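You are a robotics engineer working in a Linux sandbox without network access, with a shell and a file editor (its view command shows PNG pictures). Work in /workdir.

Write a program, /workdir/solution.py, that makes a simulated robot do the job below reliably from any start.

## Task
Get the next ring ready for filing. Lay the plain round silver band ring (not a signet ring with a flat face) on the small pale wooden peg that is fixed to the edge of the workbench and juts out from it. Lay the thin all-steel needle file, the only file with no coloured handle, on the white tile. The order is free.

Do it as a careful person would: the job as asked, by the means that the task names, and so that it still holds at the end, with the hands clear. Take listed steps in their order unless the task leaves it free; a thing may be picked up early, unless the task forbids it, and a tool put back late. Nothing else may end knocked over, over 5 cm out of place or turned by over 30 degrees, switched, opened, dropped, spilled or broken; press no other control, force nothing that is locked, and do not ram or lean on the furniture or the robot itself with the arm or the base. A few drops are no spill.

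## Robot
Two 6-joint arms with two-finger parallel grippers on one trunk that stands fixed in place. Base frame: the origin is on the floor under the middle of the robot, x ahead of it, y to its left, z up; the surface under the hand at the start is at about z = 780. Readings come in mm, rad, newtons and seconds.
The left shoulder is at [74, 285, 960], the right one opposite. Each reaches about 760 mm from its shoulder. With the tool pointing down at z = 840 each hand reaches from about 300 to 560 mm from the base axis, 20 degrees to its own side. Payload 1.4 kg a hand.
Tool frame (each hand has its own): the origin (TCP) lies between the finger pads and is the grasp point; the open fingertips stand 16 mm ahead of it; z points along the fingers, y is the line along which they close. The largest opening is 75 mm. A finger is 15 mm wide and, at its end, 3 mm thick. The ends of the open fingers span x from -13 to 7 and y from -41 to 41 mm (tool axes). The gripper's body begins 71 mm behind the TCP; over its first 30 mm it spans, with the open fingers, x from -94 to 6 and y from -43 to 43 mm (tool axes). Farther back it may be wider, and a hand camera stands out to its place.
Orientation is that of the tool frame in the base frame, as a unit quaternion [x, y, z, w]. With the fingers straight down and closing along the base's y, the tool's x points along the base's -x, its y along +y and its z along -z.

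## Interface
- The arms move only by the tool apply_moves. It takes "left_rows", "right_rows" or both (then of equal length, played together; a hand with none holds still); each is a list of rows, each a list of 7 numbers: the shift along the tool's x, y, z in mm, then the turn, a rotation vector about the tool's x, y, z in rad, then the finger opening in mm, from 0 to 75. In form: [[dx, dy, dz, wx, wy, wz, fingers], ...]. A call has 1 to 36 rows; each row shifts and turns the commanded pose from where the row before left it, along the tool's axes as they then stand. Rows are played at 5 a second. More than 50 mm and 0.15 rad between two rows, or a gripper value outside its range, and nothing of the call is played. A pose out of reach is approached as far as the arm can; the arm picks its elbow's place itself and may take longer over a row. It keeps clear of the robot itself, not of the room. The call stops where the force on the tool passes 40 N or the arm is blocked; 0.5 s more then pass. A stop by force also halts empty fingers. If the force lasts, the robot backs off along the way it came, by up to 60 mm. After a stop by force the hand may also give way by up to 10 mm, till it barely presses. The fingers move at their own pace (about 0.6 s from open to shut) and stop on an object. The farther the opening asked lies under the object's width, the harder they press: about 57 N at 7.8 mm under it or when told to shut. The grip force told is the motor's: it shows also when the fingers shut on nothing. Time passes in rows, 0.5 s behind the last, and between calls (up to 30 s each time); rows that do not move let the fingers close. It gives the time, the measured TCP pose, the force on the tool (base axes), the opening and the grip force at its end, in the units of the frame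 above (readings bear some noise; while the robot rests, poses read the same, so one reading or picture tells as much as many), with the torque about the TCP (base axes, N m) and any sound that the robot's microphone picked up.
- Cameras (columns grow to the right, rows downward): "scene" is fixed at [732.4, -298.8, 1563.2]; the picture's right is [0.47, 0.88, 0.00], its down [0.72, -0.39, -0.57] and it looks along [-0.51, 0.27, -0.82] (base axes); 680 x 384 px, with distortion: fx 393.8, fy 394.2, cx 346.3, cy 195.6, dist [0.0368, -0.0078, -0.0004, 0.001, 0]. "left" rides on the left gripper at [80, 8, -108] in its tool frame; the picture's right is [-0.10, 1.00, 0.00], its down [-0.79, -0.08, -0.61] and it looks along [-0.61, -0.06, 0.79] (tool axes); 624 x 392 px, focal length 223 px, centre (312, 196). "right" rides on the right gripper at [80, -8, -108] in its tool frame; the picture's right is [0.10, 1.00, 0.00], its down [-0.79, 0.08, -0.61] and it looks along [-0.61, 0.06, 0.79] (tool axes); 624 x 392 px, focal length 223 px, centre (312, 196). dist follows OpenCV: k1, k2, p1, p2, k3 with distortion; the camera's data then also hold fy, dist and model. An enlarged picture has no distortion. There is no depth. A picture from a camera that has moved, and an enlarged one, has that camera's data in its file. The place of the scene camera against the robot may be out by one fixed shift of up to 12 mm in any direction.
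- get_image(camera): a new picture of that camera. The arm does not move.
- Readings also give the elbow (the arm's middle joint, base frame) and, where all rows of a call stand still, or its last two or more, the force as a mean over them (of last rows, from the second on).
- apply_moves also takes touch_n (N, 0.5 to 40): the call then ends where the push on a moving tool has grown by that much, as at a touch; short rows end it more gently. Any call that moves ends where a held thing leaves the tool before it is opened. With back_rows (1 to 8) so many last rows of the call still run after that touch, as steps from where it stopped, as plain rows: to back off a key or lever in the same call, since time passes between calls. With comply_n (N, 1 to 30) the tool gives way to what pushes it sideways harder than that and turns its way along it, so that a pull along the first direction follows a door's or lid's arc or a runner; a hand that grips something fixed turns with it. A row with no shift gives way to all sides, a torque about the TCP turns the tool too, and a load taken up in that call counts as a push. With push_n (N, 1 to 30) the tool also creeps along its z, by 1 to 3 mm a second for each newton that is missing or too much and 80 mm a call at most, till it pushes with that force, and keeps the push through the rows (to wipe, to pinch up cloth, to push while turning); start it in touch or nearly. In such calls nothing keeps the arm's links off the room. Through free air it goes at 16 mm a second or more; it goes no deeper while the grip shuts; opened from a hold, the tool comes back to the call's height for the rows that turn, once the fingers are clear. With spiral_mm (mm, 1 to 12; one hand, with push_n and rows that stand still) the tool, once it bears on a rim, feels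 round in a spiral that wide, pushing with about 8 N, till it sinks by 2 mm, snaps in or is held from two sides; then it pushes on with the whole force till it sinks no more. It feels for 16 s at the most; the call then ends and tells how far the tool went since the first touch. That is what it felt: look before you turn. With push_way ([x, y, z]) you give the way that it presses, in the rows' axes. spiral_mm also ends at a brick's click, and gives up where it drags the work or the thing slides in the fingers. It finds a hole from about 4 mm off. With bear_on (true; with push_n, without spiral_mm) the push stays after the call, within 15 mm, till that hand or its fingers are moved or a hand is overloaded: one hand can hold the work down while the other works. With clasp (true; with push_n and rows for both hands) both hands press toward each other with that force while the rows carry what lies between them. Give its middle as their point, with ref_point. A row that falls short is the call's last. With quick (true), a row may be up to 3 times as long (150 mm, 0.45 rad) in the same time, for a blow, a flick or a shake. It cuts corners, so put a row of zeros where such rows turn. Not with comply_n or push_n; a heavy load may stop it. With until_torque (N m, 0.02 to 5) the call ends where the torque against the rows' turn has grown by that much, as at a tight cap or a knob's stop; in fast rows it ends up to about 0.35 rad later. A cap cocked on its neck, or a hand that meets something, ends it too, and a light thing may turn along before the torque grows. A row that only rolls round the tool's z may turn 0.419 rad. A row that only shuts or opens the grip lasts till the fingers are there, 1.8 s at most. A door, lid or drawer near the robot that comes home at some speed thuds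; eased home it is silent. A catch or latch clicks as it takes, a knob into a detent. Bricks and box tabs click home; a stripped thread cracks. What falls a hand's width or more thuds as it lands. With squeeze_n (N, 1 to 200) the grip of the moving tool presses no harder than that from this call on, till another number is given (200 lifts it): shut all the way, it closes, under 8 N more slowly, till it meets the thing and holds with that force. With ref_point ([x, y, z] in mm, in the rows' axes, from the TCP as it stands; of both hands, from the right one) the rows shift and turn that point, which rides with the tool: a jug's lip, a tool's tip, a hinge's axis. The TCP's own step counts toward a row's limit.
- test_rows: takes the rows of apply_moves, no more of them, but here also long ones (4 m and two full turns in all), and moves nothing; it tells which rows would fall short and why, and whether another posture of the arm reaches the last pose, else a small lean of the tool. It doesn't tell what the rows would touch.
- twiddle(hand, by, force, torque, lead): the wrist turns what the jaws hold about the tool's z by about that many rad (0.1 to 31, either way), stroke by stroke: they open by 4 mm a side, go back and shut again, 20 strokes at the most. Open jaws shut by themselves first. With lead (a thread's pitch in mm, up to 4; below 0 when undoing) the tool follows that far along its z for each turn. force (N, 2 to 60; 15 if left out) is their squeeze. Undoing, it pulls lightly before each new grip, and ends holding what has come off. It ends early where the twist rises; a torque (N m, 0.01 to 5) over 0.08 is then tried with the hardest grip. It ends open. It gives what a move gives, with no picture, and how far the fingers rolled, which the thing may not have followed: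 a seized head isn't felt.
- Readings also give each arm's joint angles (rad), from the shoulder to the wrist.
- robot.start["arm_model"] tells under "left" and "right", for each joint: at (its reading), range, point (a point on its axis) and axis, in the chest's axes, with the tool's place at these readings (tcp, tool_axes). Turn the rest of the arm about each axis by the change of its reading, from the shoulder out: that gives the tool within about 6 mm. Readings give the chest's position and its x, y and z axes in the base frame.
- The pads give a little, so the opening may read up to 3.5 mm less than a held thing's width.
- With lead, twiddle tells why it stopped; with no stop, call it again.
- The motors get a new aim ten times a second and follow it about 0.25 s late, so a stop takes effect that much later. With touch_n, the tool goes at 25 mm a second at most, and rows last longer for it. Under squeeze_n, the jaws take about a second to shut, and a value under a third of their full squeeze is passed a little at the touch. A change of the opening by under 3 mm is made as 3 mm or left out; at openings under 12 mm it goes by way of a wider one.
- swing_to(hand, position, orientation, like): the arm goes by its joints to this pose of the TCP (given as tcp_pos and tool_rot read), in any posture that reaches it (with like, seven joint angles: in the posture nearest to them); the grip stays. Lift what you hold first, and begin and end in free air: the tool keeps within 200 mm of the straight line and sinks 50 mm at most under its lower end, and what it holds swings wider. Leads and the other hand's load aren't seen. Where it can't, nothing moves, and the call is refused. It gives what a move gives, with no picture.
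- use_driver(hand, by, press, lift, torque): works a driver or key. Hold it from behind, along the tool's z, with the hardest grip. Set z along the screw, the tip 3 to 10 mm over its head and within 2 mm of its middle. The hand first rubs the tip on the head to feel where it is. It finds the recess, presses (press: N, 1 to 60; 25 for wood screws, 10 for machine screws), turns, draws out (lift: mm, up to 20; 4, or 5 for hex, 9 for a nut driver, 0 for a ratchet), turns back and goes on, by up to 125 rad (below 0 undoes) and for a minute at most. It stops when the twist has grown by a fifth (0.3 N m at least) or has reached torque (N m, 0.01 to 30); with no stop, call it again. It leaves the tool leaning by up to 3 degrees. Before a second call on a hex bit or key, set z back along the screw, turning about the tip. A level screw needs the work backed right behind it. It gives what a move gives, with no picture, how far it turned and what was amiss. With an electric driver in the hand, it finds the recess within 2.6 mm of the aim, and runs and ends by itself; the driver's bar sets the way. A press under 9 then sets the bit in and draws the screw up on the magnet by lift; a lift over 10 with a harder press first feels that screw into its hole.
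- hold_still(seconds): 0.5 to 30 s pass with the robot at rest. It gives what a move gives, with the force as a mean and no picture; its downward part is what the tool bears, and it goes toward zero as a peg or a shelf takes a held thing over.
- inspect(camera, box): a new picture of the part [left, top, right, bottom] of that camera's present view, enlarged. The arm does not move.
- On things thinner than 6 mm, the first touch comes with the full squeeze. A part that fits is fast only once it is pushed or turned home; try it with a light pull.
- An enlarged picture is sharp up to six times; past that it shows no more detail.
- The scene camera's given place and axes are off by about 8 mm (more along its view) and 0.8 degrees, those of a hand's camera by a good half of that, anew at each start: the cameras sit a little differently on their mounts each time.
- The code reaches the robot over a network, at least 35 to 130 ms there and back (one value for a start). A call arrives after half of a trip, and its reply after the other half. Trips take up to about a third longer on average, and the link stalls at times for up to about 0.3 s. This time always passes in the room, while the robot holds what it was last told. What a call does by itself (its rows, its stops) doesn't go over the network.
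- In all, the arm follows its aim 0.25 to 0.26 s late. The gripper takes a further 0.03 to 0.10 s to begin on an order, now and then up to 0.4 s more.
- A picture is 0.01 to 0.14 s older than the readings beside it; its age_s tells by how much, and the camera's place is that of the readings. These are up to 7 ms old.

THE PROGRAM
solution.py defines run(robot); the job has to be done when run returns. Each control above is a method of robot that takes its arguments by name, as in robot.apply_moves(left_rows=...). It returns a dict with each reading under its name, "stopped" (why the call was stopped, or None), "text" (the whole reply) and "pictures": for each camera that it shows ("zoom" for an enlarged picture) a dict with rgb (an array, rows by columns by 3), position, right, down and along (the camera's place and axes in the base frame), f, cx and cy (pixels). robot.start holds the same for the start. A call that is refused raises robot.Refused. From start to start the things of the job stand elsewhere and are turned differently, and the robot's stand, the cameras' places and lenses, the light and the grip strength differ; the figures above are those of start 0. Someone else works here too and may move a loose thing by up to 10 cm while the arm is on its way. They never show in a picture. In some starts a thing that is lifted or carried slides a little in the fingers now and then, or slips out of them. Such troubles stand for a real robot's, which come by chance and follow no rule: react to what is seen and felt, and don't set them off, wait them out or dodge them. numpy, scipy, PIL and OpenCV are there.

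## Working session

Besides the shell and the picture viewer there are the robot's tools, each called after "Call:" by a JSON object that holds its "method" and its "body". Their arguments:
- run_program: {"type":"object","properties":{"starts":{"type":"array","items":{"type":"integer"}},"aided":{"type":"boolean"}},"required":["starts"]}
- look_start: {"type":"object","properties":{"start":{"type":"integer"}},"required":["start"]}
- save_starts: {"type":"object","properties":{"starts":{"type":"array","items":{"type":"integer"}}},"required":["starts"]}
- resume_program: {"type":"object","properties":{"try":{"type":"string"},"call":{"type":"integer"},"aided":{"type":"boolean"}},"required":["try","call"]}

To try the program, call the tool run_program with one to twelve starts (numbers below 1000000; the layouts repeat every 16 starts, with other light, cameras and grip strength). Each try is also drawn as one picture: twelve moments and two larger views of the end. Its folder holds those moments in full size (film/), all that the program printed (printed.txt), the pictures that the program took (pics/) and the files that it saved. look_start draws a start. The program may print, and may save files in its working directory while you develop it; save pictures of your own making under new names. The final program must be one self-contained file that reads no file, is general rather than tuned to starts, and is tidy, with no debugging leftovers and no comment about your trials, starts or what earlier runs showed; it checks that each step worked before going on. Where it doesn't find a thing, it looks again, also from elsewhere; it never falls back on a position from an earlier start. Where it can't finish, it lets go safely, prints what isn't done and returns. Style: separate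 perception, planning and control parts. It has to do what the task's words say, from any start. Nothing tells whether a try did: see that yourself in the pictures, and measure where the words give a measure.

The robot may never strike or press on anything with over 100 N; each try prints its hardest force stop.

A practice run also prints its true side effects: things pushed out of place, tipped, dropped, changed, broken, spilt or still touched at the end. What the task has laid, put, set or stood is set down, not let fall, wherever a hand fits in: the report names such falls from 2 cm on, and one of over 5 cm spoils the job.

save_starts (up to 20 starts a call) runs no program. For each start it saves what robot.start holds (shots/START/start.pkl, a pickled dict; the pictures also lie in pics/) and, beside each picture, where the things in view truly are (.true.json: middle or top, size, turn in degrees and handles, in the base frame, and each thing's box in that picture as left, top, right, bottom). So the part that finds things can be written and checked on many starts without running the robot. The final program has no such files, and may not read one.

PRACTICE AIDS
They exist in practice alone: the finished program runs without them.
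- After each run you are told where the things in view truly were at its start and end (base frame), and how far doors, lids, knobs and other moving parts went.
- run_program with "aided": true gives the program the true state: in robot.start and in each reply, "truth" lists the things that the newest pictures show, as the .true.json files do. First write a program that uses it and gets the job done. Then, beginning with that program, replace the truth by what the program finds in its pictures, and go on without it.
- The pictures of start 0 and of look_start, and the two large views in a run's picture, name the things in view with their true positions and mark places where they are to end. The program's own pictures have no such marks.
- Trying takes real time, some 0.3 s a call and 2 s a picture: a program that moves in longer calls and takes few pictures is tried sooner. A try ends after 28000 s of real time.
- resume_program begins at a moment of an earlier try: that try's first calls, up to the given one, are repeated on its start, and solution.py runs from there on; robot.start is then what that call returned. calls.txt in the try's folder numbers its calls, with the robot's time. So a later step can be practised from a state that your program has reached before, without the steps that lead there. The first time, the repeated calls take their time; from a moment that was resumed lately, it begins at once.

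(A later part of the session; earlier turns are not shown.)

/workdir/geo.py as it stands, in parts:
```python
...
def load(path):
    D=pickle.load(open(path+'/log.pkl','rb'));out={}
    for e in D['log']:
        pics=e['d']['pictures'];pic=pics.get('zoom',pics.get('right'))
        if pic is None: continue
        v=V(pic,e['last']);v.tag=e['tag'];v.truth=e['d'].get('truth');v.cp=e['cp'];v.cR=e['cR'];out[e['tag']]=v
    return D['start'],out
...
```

```bash
cd /workdir; ls -la . parts exp runs
```

```text
.:
total 784736
drwxr-xr-x  9 agent agent      4096 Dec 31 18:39 .
drwxr-xr-x 22 root  root       4096 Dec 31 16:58 ..
-rw-r--r--  1 agent agent       843 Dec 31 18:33 beam.py
-rw-r--r--  1 agent agent       521 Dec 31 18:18 cams.py
-rw-r--r--  1 agent agent       221 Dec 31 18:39 dev.py
drwxr-xr-x  2 agent agent      4096 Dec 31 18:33 exp
-rw-r--r--  1 agent agent      7960 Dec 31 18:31 geo.py
-rw-r--r--  1 agent agent 401719095 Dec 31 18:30 gt.pkl
-rw-r--r--  1 agent agent      1586 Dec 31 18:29 gt.py
-rw-r--r--  1 agent agent      1282 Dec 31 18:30 gt2.py
-rw-r--r--  1 agent agent       485 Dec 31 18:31 gt3.py
-rw-r--r--  1 agent agent      1093 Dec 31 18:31 gt4.py
-rw-r--r--  1 agent agent 401719210 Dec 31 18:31 gt_true.pkl
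-rw-r--r--  1 agent agent      1366 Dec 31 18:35 he.pkl
-rw-r--r--  1 agent agent       379 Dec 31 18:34 he.py
-rw-r--r--  1 agent agent      3323 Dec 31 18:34 he2.py
-rw-r--r--  1 agent agent      1423 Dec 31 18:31 kin.py
-rw-r--r--  1 agent agent      1425 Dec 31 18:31 kin2.py
-rw-r--r--  1 agent agent       812 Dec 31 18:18 lay.py
-rw-r--r--  1 agent agent       668 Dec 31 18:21 mont.py
drwxr-xr-x  2 agent agent      4096 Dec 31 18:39 parts
drwxr-xr-x  2 agent agent      4096 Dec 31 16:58 pics
drwxr-xr-x 12 agent agent      4096 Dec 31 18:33 runs
drwxr-xr-x 18 agent agent      4096 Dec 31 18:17 shots
-rw-r--r--  1 agent agent      3248 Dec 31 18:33 solution.py
drwxr-xr-x  3 agent agent      4096 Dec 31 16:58 start0
-rw-r--r--  1 agent agent       920 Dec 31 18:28 t1.py
-rw-r--r--  1 agent agent      1579 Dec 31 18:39 t2.py
-rw-r--r--  1 agent agent       739 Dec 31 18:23 tri.py
drwxr-xr-x  2 agent agent      4096 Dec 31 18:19 v

exp:
total 32
drwxr-xr-x 2 agent agent 4096 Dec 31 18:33 .
drwxr-xr-x 9 agent agent 4096 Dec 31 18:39 ..
-rw-r--r-- 1 agent agent 2618 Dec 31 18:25 base.py
-rw-r--r-- 1 agent agent 1100 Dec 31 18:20 e1.py
-rw-r--r-- 1 agent agent  733 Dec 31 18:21 e2.py
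-rw-r--r-- 1 agent agent  530 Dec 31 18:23 e3.py
-rw-r--r-- 1 agent agent 1276 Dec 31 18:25 e4.py
-rw-r--r-- 1 agent agent  630 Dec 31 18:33 e5.py

parts:
total 36
drwxr-xr-x 2 agent agent  4096 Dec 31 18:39 .
drwxr-xr-x 9 agent agent  4096 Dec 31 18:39 ..
-rw-r--r-- 1 agent agent  9403 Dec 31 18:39 10_geometry.py
-rw-r--r-- 1 agent agent 15338 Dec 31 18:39 20_views.py

runs:
total 48
drwxr-xr-x 12 agent agent 4096 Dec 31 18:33 .
drwxr-xr-x  9 agent agent 4096 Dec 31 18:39 ..
drwxr-xr-x  4 agent agent 4096 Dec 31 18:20 002_start0
drwxr-xr-x  4 agent agent 4096 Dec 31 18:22 003_start0
drwxr-xr-x  4 agent agent 4096 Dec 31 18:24 004_start0
drwxr-xr-x  4 agent agent 4096 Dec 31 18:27 005_start0
drwxr-xr-x  4 agent agent 4096 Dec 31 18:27 005_start1
drwxr-xr-x  4 agent agent 4096 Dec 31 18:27 005_start3
drwxr-xr-x  4 agent agent 4096 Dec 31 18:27 005_start5
drwxr-xr-x  4 agent agent 4096 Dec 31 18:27 005_start6
drwxr-xr-x  4 agent agent 4096 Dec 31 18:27 005_start7
drwxr-xr-x  4 agent agent 4096 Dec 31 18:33 006_start5
```

```bash
cd /workdir; cat parts/10_geometry.py
```

```text
"""Lay the band ring on the bench pin and the all-steel needle file on the white tile.

The arm's readings are some degrees off, so the program calibrates itself: it registers every
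hand picture on the bench's grain, fits an error model of the arm to these registrations, and
finds its own fingers in the pictures. All places below are in that corrected frame, in mm,
with the bench top at BENCH_Z.

Parts: geometry, perception, planning, control, the job.
"""
import itertools
from dataclasses import dataclass

import cv2
import numpy as np
from scipy import ndimage
from scipy.spatial.transform import Rotation

SIDE, OTHER_SIDE = "right", "left"
BENCH_Z = 780.0
WIDE_OPEN = 75.0


# ======================================================================================
# Geometry
# ======================================================================================

def turn(vector):
    return Rotation.from_rotvec(vector).as_matrix()


def turn_vector(matrix):
    return Rotation.from_matrix(matrix).as_rotvec()


def cross_matrix(v):
    m = np.zeros(v.shape[:-1] + (3, 3))
    m[..., 0, 1], m[..., 0, 2], m[..., 1, 2] = -v[..., 2], v[..., 1], -v[..., 0]
    return m - np.swapaxes(m, -1, -2)


def heading(degrees):
    return np.array([np.cos(np.radians(degrees)), np.sin(np.radians(degrees)), 0.0])


def above_bench(xy, height):
    return np.array([xy[0], xy[1], BENCH_Z + height])


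def attitude(yaw, pitch=0.0, roll=0.0):
    """Tool axes; all zero is fingers down, and a positive pitch points them toward the yaw."""
    lean = Rotation.from_euler("ZYX", [yaw, -pitch, roll], degrees=True)
    return lean.as_matrix() @ np.diag([-1.0, 1.0, -1.0])


class Pose:
    def __init__(self, axes, origin):
        self.axes = np.asarray(axes, float)
        self.origin = np.asarray(origin, float)

    def __matmul__(self, other):
        return Pose(self.axes @ other.axes, self.apply(other.origin))

    def apply(self, points):
        return np.asarray(points, float) @ self.axes.T + self.origin

    def inverse(self):
        return Pose(self.axes.T, -self.axes.T @ self.origin)

    def plus(self, step):
        """Shifted by step[:3] and turned about its own origin by step[3:], in the outer axes."""
        return Pose(turn(step[3:]) @ self.axes, self.origin + step[:3])

    def minus(self, other):
        return np.r_[self.origin - other.origin, turn_vector(self.axes @ other.axes.T)]

    def raised(self, height):
        return Pose(self.axes, self.origin + [0.0, 0.0, height])

    def toward(self, other, share):
        return self.plus(share * other.minus(self))


ORIGIN = Pose(np.eye(3), np.zeros(3))


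def pose_with(axes, tool_point, place):
    """The tool pose with these axes that brings a point of the tool to a place."""
    return Pose(axes, np.asarray(place, float) - axes @ np.asarray(tool_point, float))


@dataclass
class Grid:
    """A level raster whose rows run along x and whose columns run along y."""
    corner: np.ndarray
    shape: tuple
    step: float

    @staticmethod
    def around(centre, half, step):
        cells = np.ceil(np.broadcast_to(half, 2) / step).astype(int)
        return Grid(np.asarray(centre[:2], float) - cells * step, tuple(2 * cells + 1), step)

    def place(self, cells):
        return self.corner + np.asarray(cells, float) * self.step

    def cell(self, places):
        return (np.asarray(places, float)[..., :2] - self.corner) / self.step

    def coordinates(self):
        x = self.corner[0] + self.step * np.arange(self.shape[0], dtype=np.float32)
        y = self.corner[1] + self.step * np.arange(self.shape[1], dtype=np.float32)
        return x[:, None], y[None, :]

    def sample(self, raster, places, order=1, outside=0.0):
        cells = np.moveaxis(self.cell(places), -1, 0)
        return ndimage.map_coordinates(raster, cells, order=order, cval=outside)

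    def blur(self, raster, sigma):
        return cv2.GaussianBlur(raster, (0, 0), sigma / self.step)

    def disc(self, radius):
        size = 2 * int(round(radius / self.step)) + 1
        return cv2.getStructuringElement(cv2.MORPH_ELLIPSE, (size, size))


class Linkage:
    """The arm's nominal kinematics."""

    def __init__(self, start):
        model = start["arm_model"][SIDE]
        chest = Pose(np.transpose(start["chest axes"]), start["chest position"])
        self.moving = [j for j, axis in enumerate(model["axis"]) if any(axis)]
        self.rest = np.array(model["at"])[self.moving]
        self.limits = np.array(model["range"])[self.moving]
        axes = np.array(model["axis"])[self.moving] @ chest.axes.T
        self.axes = axes / np.linalg.norm(axes, axis=1, keepdims=True)
        self.points = chest.apply(np.array(model["point"])[self.moving])
        tool_axes = Rotation.from_matrix(np.transpose(model["tool_axes"])).as_matrix()
        self.tool = chest @ Pose(tool_axes, model["tcp"])

    def chain(self, joints):
        """The joints' axes, a point on each, and the tool's pose."""
        link, axes, points = ORIGIN, [], []
        turns = turn(self.axes * (joints - self.rest)[:, None])
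        for axis, point, joint_turn in zip(self.axes, self.points, turns):
            axes.append(link.axes @ axis)
            points.append(link.apply(point))
            link = link @ Pose(joint_turn, point - joint_turn @ point)
        return np.array(axes), np.array(points), link @ self.tool

    @staticmethod
    def jacobian(axes, points, place):
        return np.vstack([np.cross(axes, place - points).T, axes.T])

    def solve(self, pose, joints, margin=0.04):
        """Joint angles near the given ones that reach the pose, or None."""
        weight = np.r_[1, 1, 1, 200, 200, 200]
        for _ in range(40):
            axes, points, tool = self.chain(joints)
            miss = pose.minus(tool) * weight
            if np.abs(miss).max() < 0.1:
                return joints
            jacobian = self.jacobian(axes, points, tool.origin) * weight[:, None]
            step = np.linalg.solve(jacobian.T @ jacobian + 4 * np.eye(6), jacobian.T @ miss)
            step *= min(1.0, 0.4 / np.abs(step).max())
            moved = np.clip(joints + step, self.limits[:, 0] + margin, self.limits[:, 1] - margin)
            if np.abs(moved - joints).max() < 1e-5:
                break
            joints = moved
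        return None


@dataclass
class Reading:
    """What the motors tell; travel is the way each joint last moved."""
    pose: Pose
    joints: np.ndarray
    travel: np.ndarray
    opening: float


class ArmErrors:
    """Where the tool truly is for a reading: base, joint zeros, tool mount, sag and play."""

    MEAN = np.r_[0, 0, 0, 0, -0.015, 0,
                 np.zeros(12),
                 0, 0.0008, 0.0008, 0.01, 0.011, 0,
                 -0.0025, -0.0006, 0, 0, -0.0008, -0.0006]
    SPREAD = np.r_[20, 20, 12, 0.005, 0.006, 0.004,
                   0.008, 0.01, 0.01, 0.04, 0.04, 0.04,
                   1.0, 1.0, 1.0, 0.004, 0.004, 0.004,
                   1e-5, 0.0005, 0.0005, 0.003, 0.004, 1e-5,
                   0.0008, 0.0005, 0.0005, 0.0005, 0.0005, 0.0005]
    LINK_WEIGHTS = np.array([13.7, 9.8, 4.4, 3.9, 6.9])

    def __init__(self, linkage):
        self.linkage = linkage
        self.values = self.MEAN.copy()

    def _gravity_torques(self, axes, points, tool):
        centres = np.vstack([(points[1:4] + points[2:5]) / 2, points[5],
                             tool.apply([-35, 0, -100])])
        torques = np.zeros(6)
        for link, (weight, centre) in enumerate(zip(self.LINK_WEIGHTS, centres), start=1):
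            moments = np.cross(centre - points, [0, 0, -weight / 1000])
            torques[:link + 1] += (axes * moments).sum(1)[:link + 1]
        return torques

    def _correction(self, joints, travel):
        """The poses that go before and behind a read pose, and the parts of their Jacobian."""
        base, zeros, mount, sag, play = self.values.reshape(5, 6)
        axes, points, tool = self.linkage.chain(joints)
        torques = self._gravity_torques(axes, points, tool)
        bent = self.linkage.chain(joints + zeros + sag * torques + play * travel)[2]
        foot = Pose(np.eye(3), points[0])
        before = foot.plus(base) @ foot.inverse() @ bent @ tool.inverse()
        return before, ORIGIN.plus(mount), (axes, points, torques)

    def true_pose(self, reading):
        before, behind, _ = self._correction(reading.joints, reading.travel)
        return before @ reading.pose @ behind

    def jacobian(self, reading):
        axes, points, torques = self._correction(reading.joints, reading.travel)[2]
        by_joint = self.linkage.jacobian(axes, points, reading.pose.origin)
        by_base = np.eye(6)
        by_base[:3, 3:] = -cross_matrix(reading.pose.origin - points[0])
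        by_mount = np.kron(np.eye(2), reading.pose.axes)
        return np.hstack([by_base, by_joint, by_mount, by_joint * torques,
                          by_joint * reading.travel])

    def read_pose(self, true_pose, joints):
        """The read pose and joint angles at which the tool has a true pose, or None."""
        for _ in range(3):
            before, behind, _ = self._correction(joints, np.zeros(6))
            pose = before.inverse() @ true_pose @ behind.inverse()
            joints = self.linkage.solve(pose, joints)
            if joints is None:
                return None
        return pose, joints
```

```bash
cd /workdir; cat parts/20_views.py; cat dev.py; cat t2.py; cat exp/base.py; cat exp/e5.py; cat mont.py
```

```text
# ======================================================================================
# Perception: pictures, and where they were taken from
# ======================================================================================

# One finger's outline as the hand camera sees it: x, distance outside the pad, z (tool frame).
FINGER_OUTLINE = [((6.1, 24.0, -52.0), (6.4, 8.2, -15.0), 10),
                  ((6.1, 7.0, -9.0), (6.1, 3.0, 13.4), 5),
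                  ((6.05, 2.4, 14.95), (5.9, 0.4, 13.6), 2),
                  ((5.9, 0.1, 13.4), (-4.3, 0.0, 14.0), 2),
                  ((-4.3, 0.0, 14.0), (-17.8, 0.1, -0.5), 4),
                  ((-17.8, 0.1, -0.5), (-39.8, 1.6, -25.5), 8)]
FINGER_HULL = np.array([(6.5, 0, 15.5), (6.5, 3, 15.5), (-5, 0, 15.5), (-5, 3, 15.5),
                        (6.5, 25, -54), (6.5, 25, -75), (6.5, 0, -75), (-75, 0, -64),
                        (-75, 25, -64)])
PALM_HULL = np.array(list(itertools.product((6.5, -90), (-45, 45), (-63, -150))))
WORK_AREA = Grid(np.array([150.0, -560.0]), (560, 760), 1.0)


def camera_pose(picture):
    axes = np.transpose([picture["right"], picture["down"], picture["along"]])
    return Pose(Rotation.from_matrix(axes).as_matrix(), picture["position"])


def lens_matrix(picture):
    return np.array([[picture["f"], 0, picture["cx"] - 0.5],
                     [0, picture["f"], picture["cy"] - 0.5], [0, 0, 1.0]])


def project(camera, lens, points):
    pixels = camera.inverse().apply(points) @ lens.T
    return pixels[..., :2] / np.maximum(pixels[..., 2:], 1e-3)


def finger_points(points, side, opening):
    return np.asarray(points) * [1, side, 1] + [0, side * opening / 2, 0]


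class Station:
    """A resting place of the hand: what the motors told, and the tool's estimated pose."""

    def __init__(self, reading, tool, eye):
        self.reading, self.tool, self.eye = reading, tool, eye
        self.overview = None

    @property
    def camera(self):
        return self.tool @ self.eye.mount


class View:
    """A picture, whole or enlarged, taken at a station."""

    def __init__(self, station, picture):
        self.station = station
        self.rgb = picture["rgb"]
        self.lens = lens_matrix(picture)
        self.shade = np.log(self.rgb.astype(np.float32).mean(2) + 12)
        self.clear = self._clear_of_hand(station.eye, station.reading.opening)

    def _clear_of_hand(self, eye, opening):
        mask = np.ones(self.shade.shape, np.uint8)
        for hull in [finger_points(FINGER_HULL, side, opening) for side in (-1, 1)] + [PALM_HULL]:
            pixels = np.clip(project(eye.mount, self.lens, hull), -20000, 20000)
            cv2.fillConvexPoly(mask, cv2.convexHull(pixels.astype(np.int32)), 0)
        margin = (0.004 if eye.calibrated else 0.06) * self.lens[0, 0]
        return (cv2.distanceTransform(mask, cv2.DIST_L2, 3) > margin).astype(np.uint8)

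    def project(self, points):
        return project(self.station.camera, self.lens, points)

    def on_level(self, pixels, height=0.0):
        """Where the pixels' rays meet the level this high above the bench."""
        camera = self.station.camera
        rays = np.c_[pixels, np.ones(len(pixels))] @ np.linalg.inv(self.lens).T @ camera.axes.T
        return camera.origin + rays * (BENCH_Z + height - camera.origin[2]) / rays[:, 2:]

    def plan(self, raster, grid, height=0.0, interpolation=cv2.INTER_LINEAR):
        """A raster of this picture as seen straight from above, true to scale at a height."""
        camera = self.station.camera
        to_place = np.c_[[0, grid.step, 0], [grid.step, 0, 0],
                         above_bench(grid.corner, height) - camera.origin]
        return cv2.warpPerspective(raster, self.lens @ camera.axes.T @ to_place, grid.shape[::-1],
                                   flags=interpolation | cv2.WARP_INVERSE_MAP)

    def covers(self, grid, height=0.0, coarsest=2.2):
        """The cells that this picture shows with pixels no larger than coarsest."""
        camera = self.station.camera
        x, y = grid.coordinates()
        drop = camera.origin[2] - BENCH_Z - height
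        along = camera.axes[:, 2]
        depth = ((x - camera.origin[0]) * along[0] + (y - camera.origin[1]) * along[1]
                 - drop * along[2])
        deepest = np.cbrt(drop * (coarsest * self.lens[0, 0]) ** 2)
        in_picture = self.plan(self.clear, grid, height, cv2.INTER_NEAREST) > 0
        return in_picture & (depth > 20) & (depth < deepest)

    def grain(self, grid, height=0.0):
        """The plan view's fine pattern, freed of light and shadow, and where it is valid."""
        valid = self.covers(grid, height).astype(np.float32)
        shade = self.plan(self.shade, grid, height) * valid
        fine, broad = (grid.blur(shade, s) / (grid.blur(valid, s) + 1e-6) for s in (0.8, 3.5))
        pattern = (fine - broad) * valid
        return pattern / np.sqrt(grid.blur(pattern * pattern, 3.0) + 0.015 ** 2), valid


class Eye:
    """The hand camera's mount: as it is told, and as the fingers in its pictures show it."""

    def __init__(self, tool, picture):
        self.told = tool.inverse() @ camera_pose(picture)
        self.mount = self.told
        self.calibrated = False

    def calibrate(self, views):
        """Fit the fingers' outline to the mean of pictures with different backgrounds."""
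        mean = np.mean([view.shade for view in views], axis=0)
        lens, opening = views[0].lens, views[0].station.reading.opening
        points, tangents, sides = [], [], []
        for side, (first, last, count) in itertools.product((-1, 1), FINGER_OUTLINE):
            first, last = finger_points([first, last], side, opening)
            points.append(np.linspace(first, last, count + 2)[1:-1])
            tangents.append(np.tile((last - first) * 0.01, (count, 1)))
            sides += [side] * count
        points, tangents, sides = np.vstack(points), np.vstack(tangents), np.array(sides)

        def outline(mount):
            pixels = project(mount, lens, points)
            along = project(mount, lens, points + tangents) - pixels
            along /= np.linalg.norm(along, axis=1, keepdims=True)
            return pixels, along[:, ::-1] * [-1, 1] * sides[:, None]

        def contrast(pixels, normals, order):
            outer, inner = (ndimage.map_coordinates(mean, np.moveaxis(p[..., ::-1], -1, 0),
                                                    order=order, mode="nearest")
                            for p in (pixels + normals, pixels - normals))
            return outer - inner

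        shifts = np.array(list(itertools.product(np.arange(-15, 15.1, 1.25), repeat=3)))
        normals = outline(self.told)[1]
        trials = project(self.told, lens, points[None] - shifts[:, None])
        fit = np.clip(contrast(trials, normals * 1.8, 1), -0.3, 0.4).mean(1)
        mount = self.told.plus(np.r_[shifts[fit.argmax()], 0, 0, 0])
        spread = np.r_[8, 8, 8, 0.008, 0.008, 0.008]
        for reach in (4.0, 3.0, 2.0, 1.5, 1.5):
            pixels, normals = outline(mount)
            offsets = np.linspace(-reach, reach, 81)
            probes = pixels[:, None] + normals[:, None] * offsets[:, None]
            miss = offsets[contrast(probes, normals[:, None] * 0.7, 3).argmax(1)]
            slopes = np.transpose([((outline(mount.plus(step))[0] - pixels) * normals).sum(1) / size
                                   for size, step in zip(spread / 100, np.diag(spread / 100))])
            weights = 1 / (0.3 ** 2 + (miss / reach) ** 2)
            normal = slopes.T * weights @ slopes + np.diag(spread ** -2)
            pull = slopes.T * weights @ miss - mount.minus(self.told) / spread ** 2
            mount = mount.plus(np.linalg.solve(normal, pull))
        self.mount, self.calibrated = mount, bool(np.median(np.abs(miss)) < 0.6)
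        return self.calibrated


@dataclass
class Ties:
    """Pixels of two views that show the same spots of the bench."""
    first: View
    second: View
    first_pixels: np.ndarray
    second_pixels: np.ndarray
    weights: np.ndarray

    def linearise(self):
        """Weighted misses in the second view, and their slopes by both tool poses."""
        camera = self.second.station.camera
        spots = self.first.on_level(self.first_pixels)
        misses = self.weights @ (self.second.project(spots) - self.second_pixels)[:, :, None]
        local = camera.inverse().apply(spots)
        by_local = np.zeros((len(spots), 2, 3))
        by_local[:, 0, 0] = by_local[:, 1, 1] = 1
        by_local[:, :, 2] = -local[:, :2] / local[:, 2:]
        by_spot = self.weights @ by_local @ camera.axes.T
        by_spot *= self.second.lens[0, 0] / local[:, 2, None, None]
        rays = spots - self.first.station.camera.origin
        by_first = by_spot @ (np.eye(3) - rays[:, :, None] * [0, 0, 1] / rays[:, 2, None, None])
        slopes = [by_first, -by_first @ cross_matrix(spots - self.first.station.tool.origin),
                  -by_spot, by_spot @ cross_matrix(spots - self.second.station.tool.origin)]
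        return misses[:, :, 0], np.concatenate(slopes, axis=2)


def correlation_peak(scores):
    """The peak's place to a part of a cell and its sharpness, or None where it is unclear."""
    row, column = np.unravel_index(scores.argmax(), scores.shape)
    inside = 0 < row < scores.shape[0] - 1 and 0 < column < scores.shape[1] - 1
    if not inside or scores[row, column] < 0.55:
        return None
    near = scores[row - 1:row + 2, column - 1:column + 2].astype(float)
    slope = np.array([near[2, 1] - near[0, 1], near[1, 2] - near[1, 0]]) / 2
    twist = (near[2, 2] + near[0, 0] - near[0, 2] - near[2, 0]) / 4
    bend = -np.array([[near[2, 1] + near[0, 1] - 2 * near[1, 1], twist],
                      [twist, near[1, 2] + near[1, 0] - 2 * near[1, 1]]])
    if np.linalg.eigvalsh(bend)[0] < 0.012:
        return None
    offset = np.linalg.solve(bend, slope)
    if np.abs(offset).max() > 1:
        return None
    return offset + [row, column], np.linalg.cholesky(30 * bend / (1.08 - near[1, 1])).T


def tie_views(first, second, reach, half=11):
    """Match patches of the bench's grain that lie within reach of each other in two views."""
    grid = WORK_AREA
    (first_grain, first_valid), (second_grain, second_valid) = first.grain(grid), second.grain(grid)
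    square = np.ones((2 * half + 1, 2 * half + 1), np.uint8)
    shared = cv2.erode((first_valid * second_valid).astype(np.uint8), square, borderValue=0)
    padded = np.pad(second_grain, reach)
    found = []
    for row, column in np.argwhere(shared[::half, ::half]) * half:
        patch = first_grain[row - half:row + half + 1, column - half:column + half + 1]
        window = padded[row - half:row + half + 1 + 2 * reach,
                        column - half:column + half + 1 + 2 * reach]
        peak = correlation_peak(cv2.matchTemplate(window, patch, cv2.TM_CCOEFF_NORMED))
        if peak:
            found.append(((row, column), peak[0] - reach + [row, column], peak[1]))
    if len(found) < 20:
        return None
    here, there, weights = (np.array(part, float) for part in zip(*found))
    plane, on_plane = cv2.findHomography(here, there, cv2.RANSAC, 0.8)
    if plane is None or on_plane.sum() < max(20, 0.3 * len(found)):
        return None
    keep = on_plane[:, 0] > 0
    here, there = (np.c_[grid.place(cells[keep]), np.full(keep.sum(), BENCH_Z)]
                   for cells in (here, there))
    pixels = second.project(there)
    per_cell = np.stack([second.project(there + step) - pixels
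                         for step in np.eye(3)[:2] * grid.step], axis=2)
    return Ties(first, second, first.project(here), pixels, weights[keep] @ np.linalg.inv(per_cell))


class Tracker:
    """Keeps the stations' poses and the arm's error model in accord with the pictures."""

    MODEL_NOISE = np.r_[0.35, 0.35, 0.35, 0.001, 0.001, 0.001]
    FRAME_NOISE = 3.0

    def __init__(self, errors):
        self.errors = errors
        self.stations = []
        self.ties = []

    def begin(self, stations):
        """Register the first stations, whose poses are known only roughly. True if it worked."""
        self.stations = list(stations)
        views = [station.overview for station in stations]
        for station in stations:
            station.tool = self.errors.true_pose(station.reading)
        rounds = [(14, list(zip(views, views[1:])))]
        rounds += [(reach, list(itertools.combinations(views, 2))) for reach in (6, 3)]
        for reach, pairs in rounds:
            self.ties = [ties for ties in (tie_views(*pair, reach) for pair in pairs) if ties]
            self._adjust(10)
        return len(self.ties) >= len(stations) - 1

    def add(self, station):
        coarse = Grid(WORK_AREA.corner, tuple(n // 10 for n in WORK_AREA.shape), 10.0)
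        seen = station.overview.covers(coarse, coarsest=1.5)
        partners = sorted((old.overview for old in self.stations),
                          key=lambda view: -(view.covers(coarse, coarsest=1.5) & seen).sum())
        found = (tie_views(view, station.overview, 5) for view in partners[:4])
        self.ties += [ties for ties in found if ties]
        self.stations.append(station)
        self._adjust(5)

    def _adjust(self, rounds):
        """Gauss-Newton over the error model and all tool poses, robust against false ties."""
        count = len(self.errors.values)
        model = np.arange(count)
        slots = {id(station): count + 6 * k + np.arange(6)
                 for k, station in enumerate(self.stations)}
        size = count + 6 * len(self.stations)
        for left in range(rounds, 0, -1):
            normal, pull = np.zeros((size, size)), np.zeros(size)

            def account(where, slopes, misses):
                normal[np.ix_(where, where)] += slopes.T @ slopes
                pull[where] -= slopes.T @ misses

            account(model, np.diag(1 / self.errors.SPREAD),
                    (self.errors.values - self.errors.MEAN) / self.errors.SPREAD)
            anchor = self.stations[0]
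            account(slots[id(anchor)], np.eye(6)[:2] / self.FRAME_NOISE,
                    anchor.tool.minus(anchor.reading.pose)[:2] / self.FRAME_NOISE)
            for station in self.stations:
                misses = station.tool.minus(self.errors.true_pose(station.reading))
                scale = self.MODEL_NOISE
                if left <= 3:
                    scale = scale * max(1.0, np.linalg.norm(misses / scale) / 4)
                slopes = np.hstack([-self.errors.jacobian(station.reading), np.eye(6)])
                account(np.r_[model, slots[id(station)]], slopes / scale[:, None], misses / scale)
            tolerance = 1.5 * max(1, 2 ** (left - 3))
            for ties in self.ties:
                misses, slopes = ties.linearise()
                trust = 0.5 / np.sqrt(1 + (misses ** 2).sum(1) / tolerance ** 2)
                account(np.r_[slots[id(ties.first.station)], slots[id(ties.second.station)]],
                        (slopes * trust[:, None, None]).reshape(-1, 12),
                        (misses * trust[:, None]).ravel())
            step = np.linalg.solve(normal, pull)
            self.errors.values += step[model]
            for station in self.stations:
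                station.tool = station.tool.plus(step[slots[id(station)]])


import glob,pickle,sys,time
src=''.join(open(f).read() for f in sorted(glob.glob('/workdir/parts/*.py')))
exec(compile(src,'sol','exec'))
from mont import mont
np.set_printoptions(precision=2,suppress=True,linewidth=200)
from dev import *
import geo
from geo import V
S=pickle.load(open('gt_true.pkl','rb'));M,HE=pickle.load(open('he.pkl','rb'))
for (r,(st,Vs)),he in zip(S.items(),HE):
    D=pickle.load(open(r+'/log.pkl','rb'));L={e['tag']:e for e in D['log']}
    lk=Linkage(st);er=ArmErrors(lk);tr=Tracker(er)
    eye=Eye(Pose(Rotation.from_quat(st['right_tool_rot']).as_matrix(),st['right_tcp_pos']),st['pictures']['right'])
    prev=lk.rest;ST={}
    for t,e in L.items():
        if t[0]!='v': continue
        pic=e['d']['pictures']['right'];q=np.array(e['last']['right_joint angles'])[lk.moving]
        rd=Reading(camera_pose(pic)@eye.told.inverse(),q,np.sign(q-prev),e['last']['right_grip_width']);prev=q
        s=Station(rd,rd.pose,eye);s.overview=View(s,pic);s.pic=pic;ST[t]=s
    first=['v0','v1','v2','v4','v6'];t0=time.time()
    ok=eye.calibrate([ST[t].overview for t in first]);t1=time.time()
    tip=np.array([0,0,15.]);print(r,ok,'tip err',he[0]@eye.mount.inverse().apply(tip)+he[1]-tip,np.degrees(turn_vector(eye.mount.axes@he[0].T)))
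    for s in ST.values(): s.overview=View(s,s.pic)
    print(tr.begin([ST[t] for t in first]),[len(x.weights) for x in tr.ties],t1-t0,time.time()-t1)
    out=[]
    for t in ['v7','v8','v11','v12','v15','v17','v18','v19']:
        s=ST[t];s.tool=er.true_pose(s.reading);p=s.tool;n=len(tr.ties);tr.add(s);v=Vs[t]
        gt=Pose(v.R,v.t)@eye.mount.inverse()
        out.append(np.r_[p.origin-s.tool.origin,s.tool.origin-gt.origin,np.degrees(s.tool.minus(gt)[3:]),sum(len(x.weights) for x in tr.ties[n:])])
    print(np.array(out)[[0,2,3,5,7]])
import numpy as np, pickle, cv2, time
from scipy.spatial.transform import Rotation as Rot
np.set_printoptions(precision=2,suppress=True,linewidth=200)
VERB=False
DOWN=np.diag([-1.,1,-1])
def ori(yaw,pitch=0,roll=0):
    return Rot.from_euler('ZYX',[yaw,-pitch,roll],degrees=True).as_matrix()@DOWN
class H:
    def __init__(s,robot,h='right'):
        s.r=robot;s.h=h;s.take(robot.start);s.cp=s.p.copy();s.cR=s.R.copy();s.g=75;s.log=[]
    def take(s,d):
        s.d=d
        if s.h+'_tcp_pos' in d:
            s.p=np.array(d[s.h+'_tcp_pos']);s.R=Rot.from_quat(d[s.h+'_tool_rot']).as_matrix()
    def rows(s,p,R,g,step=25,rs=0.1,n=None):
        dp=np.array(p,float)-s.cp;w=Rot.from_matrix(s.cR.T@R).as_rotvec()
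        n=n or int(max(1,np.ceil(np.linalg.norm(dp)/step),np.ceil(np.linalg.norm(w)/rs)))
        out=[];Rk=s.cR
        for k in range(n):
            out.append([*map(float,Rk.T@dp/n),*map(float,w/n),float(g)]);Rk=Rk@Rot.from_rotvec(w/n).as_matrix()
        return out
    def go(s,p,R=None,g=None,step=25,n=None,still=1,**kw):
        R=s.cR if R is None else R;g=s.g if g is None else g
        rows=s.rows(p,R,g,step,n=n)+[[0,0,0,0,0,0,float(g)]]*still
        d=s.r.apply_moves(**{s.h+'_rows':rows},**kw);s.take(d);s.cp=np.array(p,float);s.cR=R;s.g=g
        short=[l for l in d['text'].split('\n') if 'out of reach' in l or 'short' in l]
        if short or d['stopped']: print(short,d['stopped']);s.cp=s.p.copy();s.cR=s.R.copy()
        if VERB: print('go t%.1f'%d['time'],s.cp,'err',s.p-s.cp,np.degrees(Rot.from_matrix(s.R@s.cR.T).as_rotvec()),'F',d[s.h+'_force'],'g',d[s.h+'_grip_width'],d[s.h+'_grasp_force'],d['stopped'],list(d.get('pictures',{})))
        return d
    def shot(s,tag,box=None,cam=None):
        cam=cam or s.h
        d=s.r.get_image(camera=cam) if box is None else s.r.inspect(camera=cam,box=box)
        s.log.append(dict(tag=tag,d=d,last={k:v for k,v in s.d.items() if k!='pictures'},box=box,cp=s.cp.copy(),cR=s.cR.copy()));return d
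    def save(s):
        pickle.dump(dict(start=s.r.start,log=s.log),open('log.pkl','wb'))
CAM=np.array([80,-8,-108.])
def boxat(a,P,half):
    c=a.cam
    R=a.R@c[0];p=a.p+a.R@c[1];q=R.T@(np.array(P,float)-p);u=312+223.4*q[0]/q[2];v=196+223.4*q[1]/q[2]
    hw=312/half;hh=196/half
    u=np.clip(u,hw,624-hw);v=np.clip(v,hh,392-hh)
    return [int(round(u-hw)),int(round(v-hh)),int(round(u+hw)),int(round(v+hh))]
def setcam(a):
    c=a.r.start['pictures'][a.h];R=Rot.from_quat(a.r.start[a.h+'_tool_rot']).as_matrix();p=np.array(a.r.start[a.h+'_tcp_pos'])
    a.cam=(R.T@np.array([c['right'],c['down'],c['along']]).T,R.T@(c['position']-p))
def run(robot):
    a=H(robot);b=H(robot,'left')
    b.go([300,300,960],ori(0))
    a.go([290,-150,860],ori(30,0),g=29)
    for yaw in (-45,0,30,60,90,107):
        out=[]
        for pitch in (-25,-12,0,20):
            R=ori(yaw,pitch);p0=np.array([270,-145,797.])
            rows=a.rows(p0,R,29,n=1)+[[*map(float,R.T@[-3,0,0]),0,0,0,29]]*35
            t=robot.test_rows(right_rows=rows)['text']
            if 'every' in t: out.append('ok')
            else:
                k=int(t.split('(row ')[1].split(':')[0]);out.append('%d %s'%(270-3*(k-2),t.split('(row ')[1].split(':')[1][:34].split()[-2:]))
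        print(yaw,out)
import sys,cv2,numpy as np
def mont(ims,cols,out='v/a.png',scale=1):
    ims=[cv2.imread(i) if isinstance(i,str) else i for i in ims]
    ims=[cv2.cvtColor(i,cv2.COLOR_GRAY2BGR) if i.ndim==2 else i for i in ims]
    if scale!=1: ims=[cv2.resize(i,None,fx=scale,fy=scale,interpolation=cv2.INTER_AREA if scale<1 else cv2.INTER_CUBIC) for i in ims]
    h=max(i.shape[0] for i in ims);w=max(i.shape[1] for i in ims)
    rows=(len(ims)+cols-1)//cols
    M=np.zeros((rows*h,cols*w,3),np.uint8)
    for k,i in enumerate(ims): M[k//cols*h:k//cols*h+i.shape[0],k%cols*w:k%cols*w+i.shape[1]]=i
    cv2.imwrite(out,M)
if __name__=='__main__': mont(sys.argv[2:],int(sys.argv[1]))
```

View /workdir/start0/pics/000_scene.png

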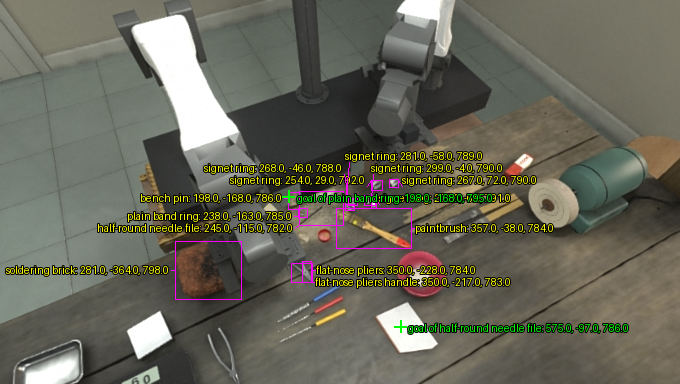

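```bash
cd /workdir; cat exp/e4.py; ls runs/005_start0 runs/005_start0/pics | head -60; cat runs/005_start0/calls.txt | head -20; python3 -c "
import pickle
D=pickle.load(open('runs/005_start0/log.pkl','rb'))
e=D['log'][0]
print(e['last']['text']); print(e['d']['text']); print({k:(v if k!='rgb' else v.shape) for k,v in e['d']['pictures']['right'].items()}); print(e['d'].keys()); print(D['start'].keys())
"; cat shots/0/*/000_scene.true.json 2>/dev/null | head -5; ls shots/0 shots/0/*
```

```text
def run(robot):
    a=H(robot);setcam(a);b=H(robot,'left');setcam(b)
    a.shot('s')
    b.go([300,300,960],ori(0))
    P=[([300,-220,900],0,-25,0),([300,-150,900],0,-25,0),([300,-80,900],0,-25,0),([300,-80,900],30,-25,0),([260,-140,860],0,-25,0),([260,-140,860],-30,-25,0),([260,-140,860],30,-25,0),
       ([215,-165,830],0,-25,0),([240,-160,830],0,-10,0),([260,-130,850],45,0,0),([260,-130,850],90,0,0),([250,-115,850],107,20,0),([250,-115,820],107,20,0),([330,-140,860],60,20,0),([380,-140,860],20,0,0),([380,-140,860],20,20,0),
       ([450,-130,880],20,0,0),([480,-130,860],20,20,0),([540,-110,850],20,20,0),([550,-110,820],10,20,0),([480,-200,900],0,0,0),([400,-250,900],-20,-10,10),([400,-50,900],20,-10,-10),([330,-50,880],45,-20,0),([300,-150,900],0,-25,0),([300,-220,900],0,-25,0)]
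    for k,(p,y,pi,ro) in enumerate(P):
        R=ori(y,pi,ro)
        t=robot.test_rows(right_rows=a.rows(p,R,a.g))
        if 'every row' not in t['text']: print('skip',k,t['text']);continue
        a.go(p,R);a.shot('v%d'%k)
        if k in(1,4,8,12,17):
            a.shot('z%d'%k,[156,20,468,216])
        if k==17:
            a.shot('g75',[208,110,416,240])
            for g in (40,12,0,75):
                a.go(p,R,g=g,still=3);a.shot('g%d'%g,[208,110,416,240])
    a.save()
runs/005_start0:
calls.txt
film
film.png
log.pkl
pics
printed.txt
solution.py

runs/005_start0/pics:
000_left.json
000_left.png
000_right.json
000_right.png
000_scene.json
000_scene.png
001_right.json
001_right.png
005_right.json
005_right.png
009_right.json
009_right.png
010_zoom.json
010_zoom.png
013_right.json
013_right.png
017_right.json
017_right.png
018_zoom.json
018_zoom.png
022_right.json
022_right.png
025_right.json
025_right.png
029_right.json
029_right.png
032_right.json
032_right.png
033_zoom.json
033_zoom.png
036_right.json
036_right.png
040_right.json
040_right.png
043_right.json
043_right.png
046_right.json
046_right.png
047_zoom.json
047_zoom.png
051_right.json
051_right.png
054_right.json
054_right.png
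057_right.json
057_right.png
061_right.json
061_right.png
064_right.json
064_right.png
1 0.1 s get_image
2 3.1 s apply_moves
3 3.1 s test_rows
4 4.9 s apply_moves
5 5.0 s get_image
6 5.0 s test_rows
7 6.4 s apply_moves
8 6.5 s get_image
9 6.6 s inspect
10 6.7 s test_rows
11 8.0 s apply_moves
12 8.1 s get_image
13 8.2 s test_rows
14 8.2 s test_rows
15 9.8 s apply_moves
16 9.9 s get_image
17 9.9 s inspect
18 10.0 s test_rows
19 12.0 s apply_moves
20 12.1 s get_image
time: 0.0
left_tcp_pos: [269.7, 33.9, 952.4]
left_tool_rot: [0.003, 1.0, 0.006, -0.001]
left_force: [-1.1, -0.3, 0.0]
left_ft_torque: [0.03, -0.03, -0.02]
left_grip_width: 74.9
left_grasp_force: 0.0
left_joint angles: [0.813, 0.38, 0.0, 1.48, 1.29, 1.578, 0.808]
left_elbow: [140.9, 214.2, 1205.0]
right_tcp_pos: [368.8, -294.4, 952.4]
right_tool_rot: [0.001, 1.0, 0.003, 0.001]
right_force: [-0.3, -0.7, 0.3]
right_ft_torque: [-0.01, 0.0, 0.01]
right_grip_width: 74.9
right_grasp_force: 0.0
right_joint angles: [0.012, 0.312, 0.0, 1.573, 1.257, 1.564, 0.014]
right_elbow: [161.0, -298.9, 1210.9]
chest position: [-0.1, -0.1, 960.0]
chest axes: [[1.0, -0.0002, 0.0], [0.0002, 1.0, 0.0], [0.0, 0.0, 1.0]]
taken
{'position': array([ 290.2, -303. , 1061.1]), 'right': array([-0.0953,  0.9954,  0.007 ]), 'down': array([0.7868, 0.071 , 0.613 ]), 'along': array([ 0.6097,  0.064 , -0.7901]), 'f': 223.4, 'cx': 312.0, 'cy': 196.0, 'age_s': 0.023, 'rgb': (392, 624, 3)}
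dict_keys(['stopped', 'text', 'taken', 'truth', 'pictures'])
dict_keys(['stopped', 'text', 'time', 'left_tcp_pos', 'left_tool_rot', 'left_force', 'left_ft_torque', 'left_grip_width', 'left_grasp_force', 'left_joint angles', 'left_elbow', 'right_tcp_pos', 'right_tool_rot', 'right_force', 'right_ft_torque', 'right_grip_width', 'right_grasp_force', 'right_joint angles', 'right_elbow', 'chest position', 'chest axes', 'truth', 'pictures', 'arm_model'])
{"time_s": 0.0, "things": [{"name": "plain band ring", "centre": [238.0, -163.0, 785.0], "size": [21.0, 21.0, 9.0], "yaw": -103.0, "tilt": 0, "foot_top_z": [780.0, 789.0], "box": [298, 208, 307, 217]}, {"name": "bench pin", "centre": [198.0, -168.0, 786.0], "size": [29.0, 38.0, 12.0], "yaw": -90.0, "tilt": 0, "foot_top_z": [780.0, 792.0], "box": [288, 192, 299, 209]}, {"name": "half-round needle file", "centre": [245.0, -115.0, 782.0], "size": [140.0, 5.0, 3.0], "yaw": 107.0, "tilt": 1, "foot_top_z": [779.0, 784.0], "box": [299, 191, 343, 225]}, {"name": "white tile", "top": [575.0, -97.0, 786.0], "size": [52.0, 70.0], "yaw": -94.0}, {"name": "signet ring", "centre": [254.0, 29.0, 792.0], "size": [24.0, 23.0, 12.0], "yaw": -96.0, "tilt": 90, "foot_top_z": [777.0, 806.0], "box": [371, 180, 382, 190]}, {"name": "signet ring", "centre": [283.0, -6.0, 791.0], "size": [23.0, 23.0, 12.0], "yaw": -100.0, "tilt": 90, "foot_top_z": [777.0, 805.0], "box": [364, 195, 375, 205]}, {"name": "signet ring", "centre": [299.0, -4.0, 790.0], "size": [20.0, 19.0, 10.0], "yaw": 158.0, "tilt": 90, "foot_top_z": [778.0, 801.0], "box": [371, 199, 376, 208]}, {"name": "signet ring", "centre": [267.0, 72.0, 790.0], "size": [21.0, 20.0, 12.0], "yaw": -92.0, "tilt": 90, "foot_top_z": [778.0, 803.0], "box": [389, 179, 398, 187]}, {"name": "signet ring", "centre":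 [268.0, -46.0, 788.0], "size": [17.0, 17.0, 10.0], "yaw": 78.0, "tilt": 90, "foot_top_z": [778.0, 799.0], "box": [348, 198, 357, 205]}, {"name": "flat-nose pliers", "centre": [350.0, -228.0, 784.0], "size": [110.0, 20.0, 7.0], "yaw": 9.0, "tilt": 0, "foot_top_z": [780.0, 787.0], "box": [291, 263, 312, 282]}, {"name": "signet ring", "centre": [281.0, -58.0, 789.0], "size": [19.0, 19.0, 11.0], "yaw": -126.0, "tilt": 90, "foot_top_z": [778.0, 801.0], "box": [345, 204, 354, 210]}, {"name": "flat-nose pliers handle", "centre": [350.0, -217.0, 783.0], "moves": "turns", "axis": [0.0, 0.0, -1.0], "pivot": [382.0, -219.0, 780.0], "now": 0.0, "shut_open": [0.0, 28.0], "box": [302, 261, 311, 282]}, {"name": "tweezers arm", "centre": [296.0, -251.0, 784.0], "moves": "turns", "axis": [-0.01, 0.0, 1.0], "pivot": [265.0, -249.0, 779.0], "now": 0.0, "shut_open": [0.0, 4.0]}, {"name": "steel tweezers", "centre": [304.0, -247.0, 784.0], "size": [105.0, 4.0, 8.0], "yaw": -1.0, "tilt": 1, "foot_top_z": [779.0, 788.0]}, {"name": "soldering brick", "centre": [281.0, -364.0, 798.0], "size": [179.0, 114.0, 36.0], "yaw": -90.0, "tilt": 0, "foot_top_z": [780.0, 816.0], "box": [175, 241, 241, 299]}, {"name": "paintbrush", "centre": [357.0, -38.0, 784.0], "size": [184.0, 27.0, 9.0], "yaw": -147.0, "tilt": 1, "foot_top_z": [778.0, 791.0], "box": [336, 208, 411, 248]}]}shots/0/start.pkl

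shots/0:
pics
start.pkl

shots/0/pics:
000_left.json
000_left.png
000_left.true.json
000_right.json
000_right.png
000_right.true.json
000_scene.json
000_scene.png
000_scene.true.json
```

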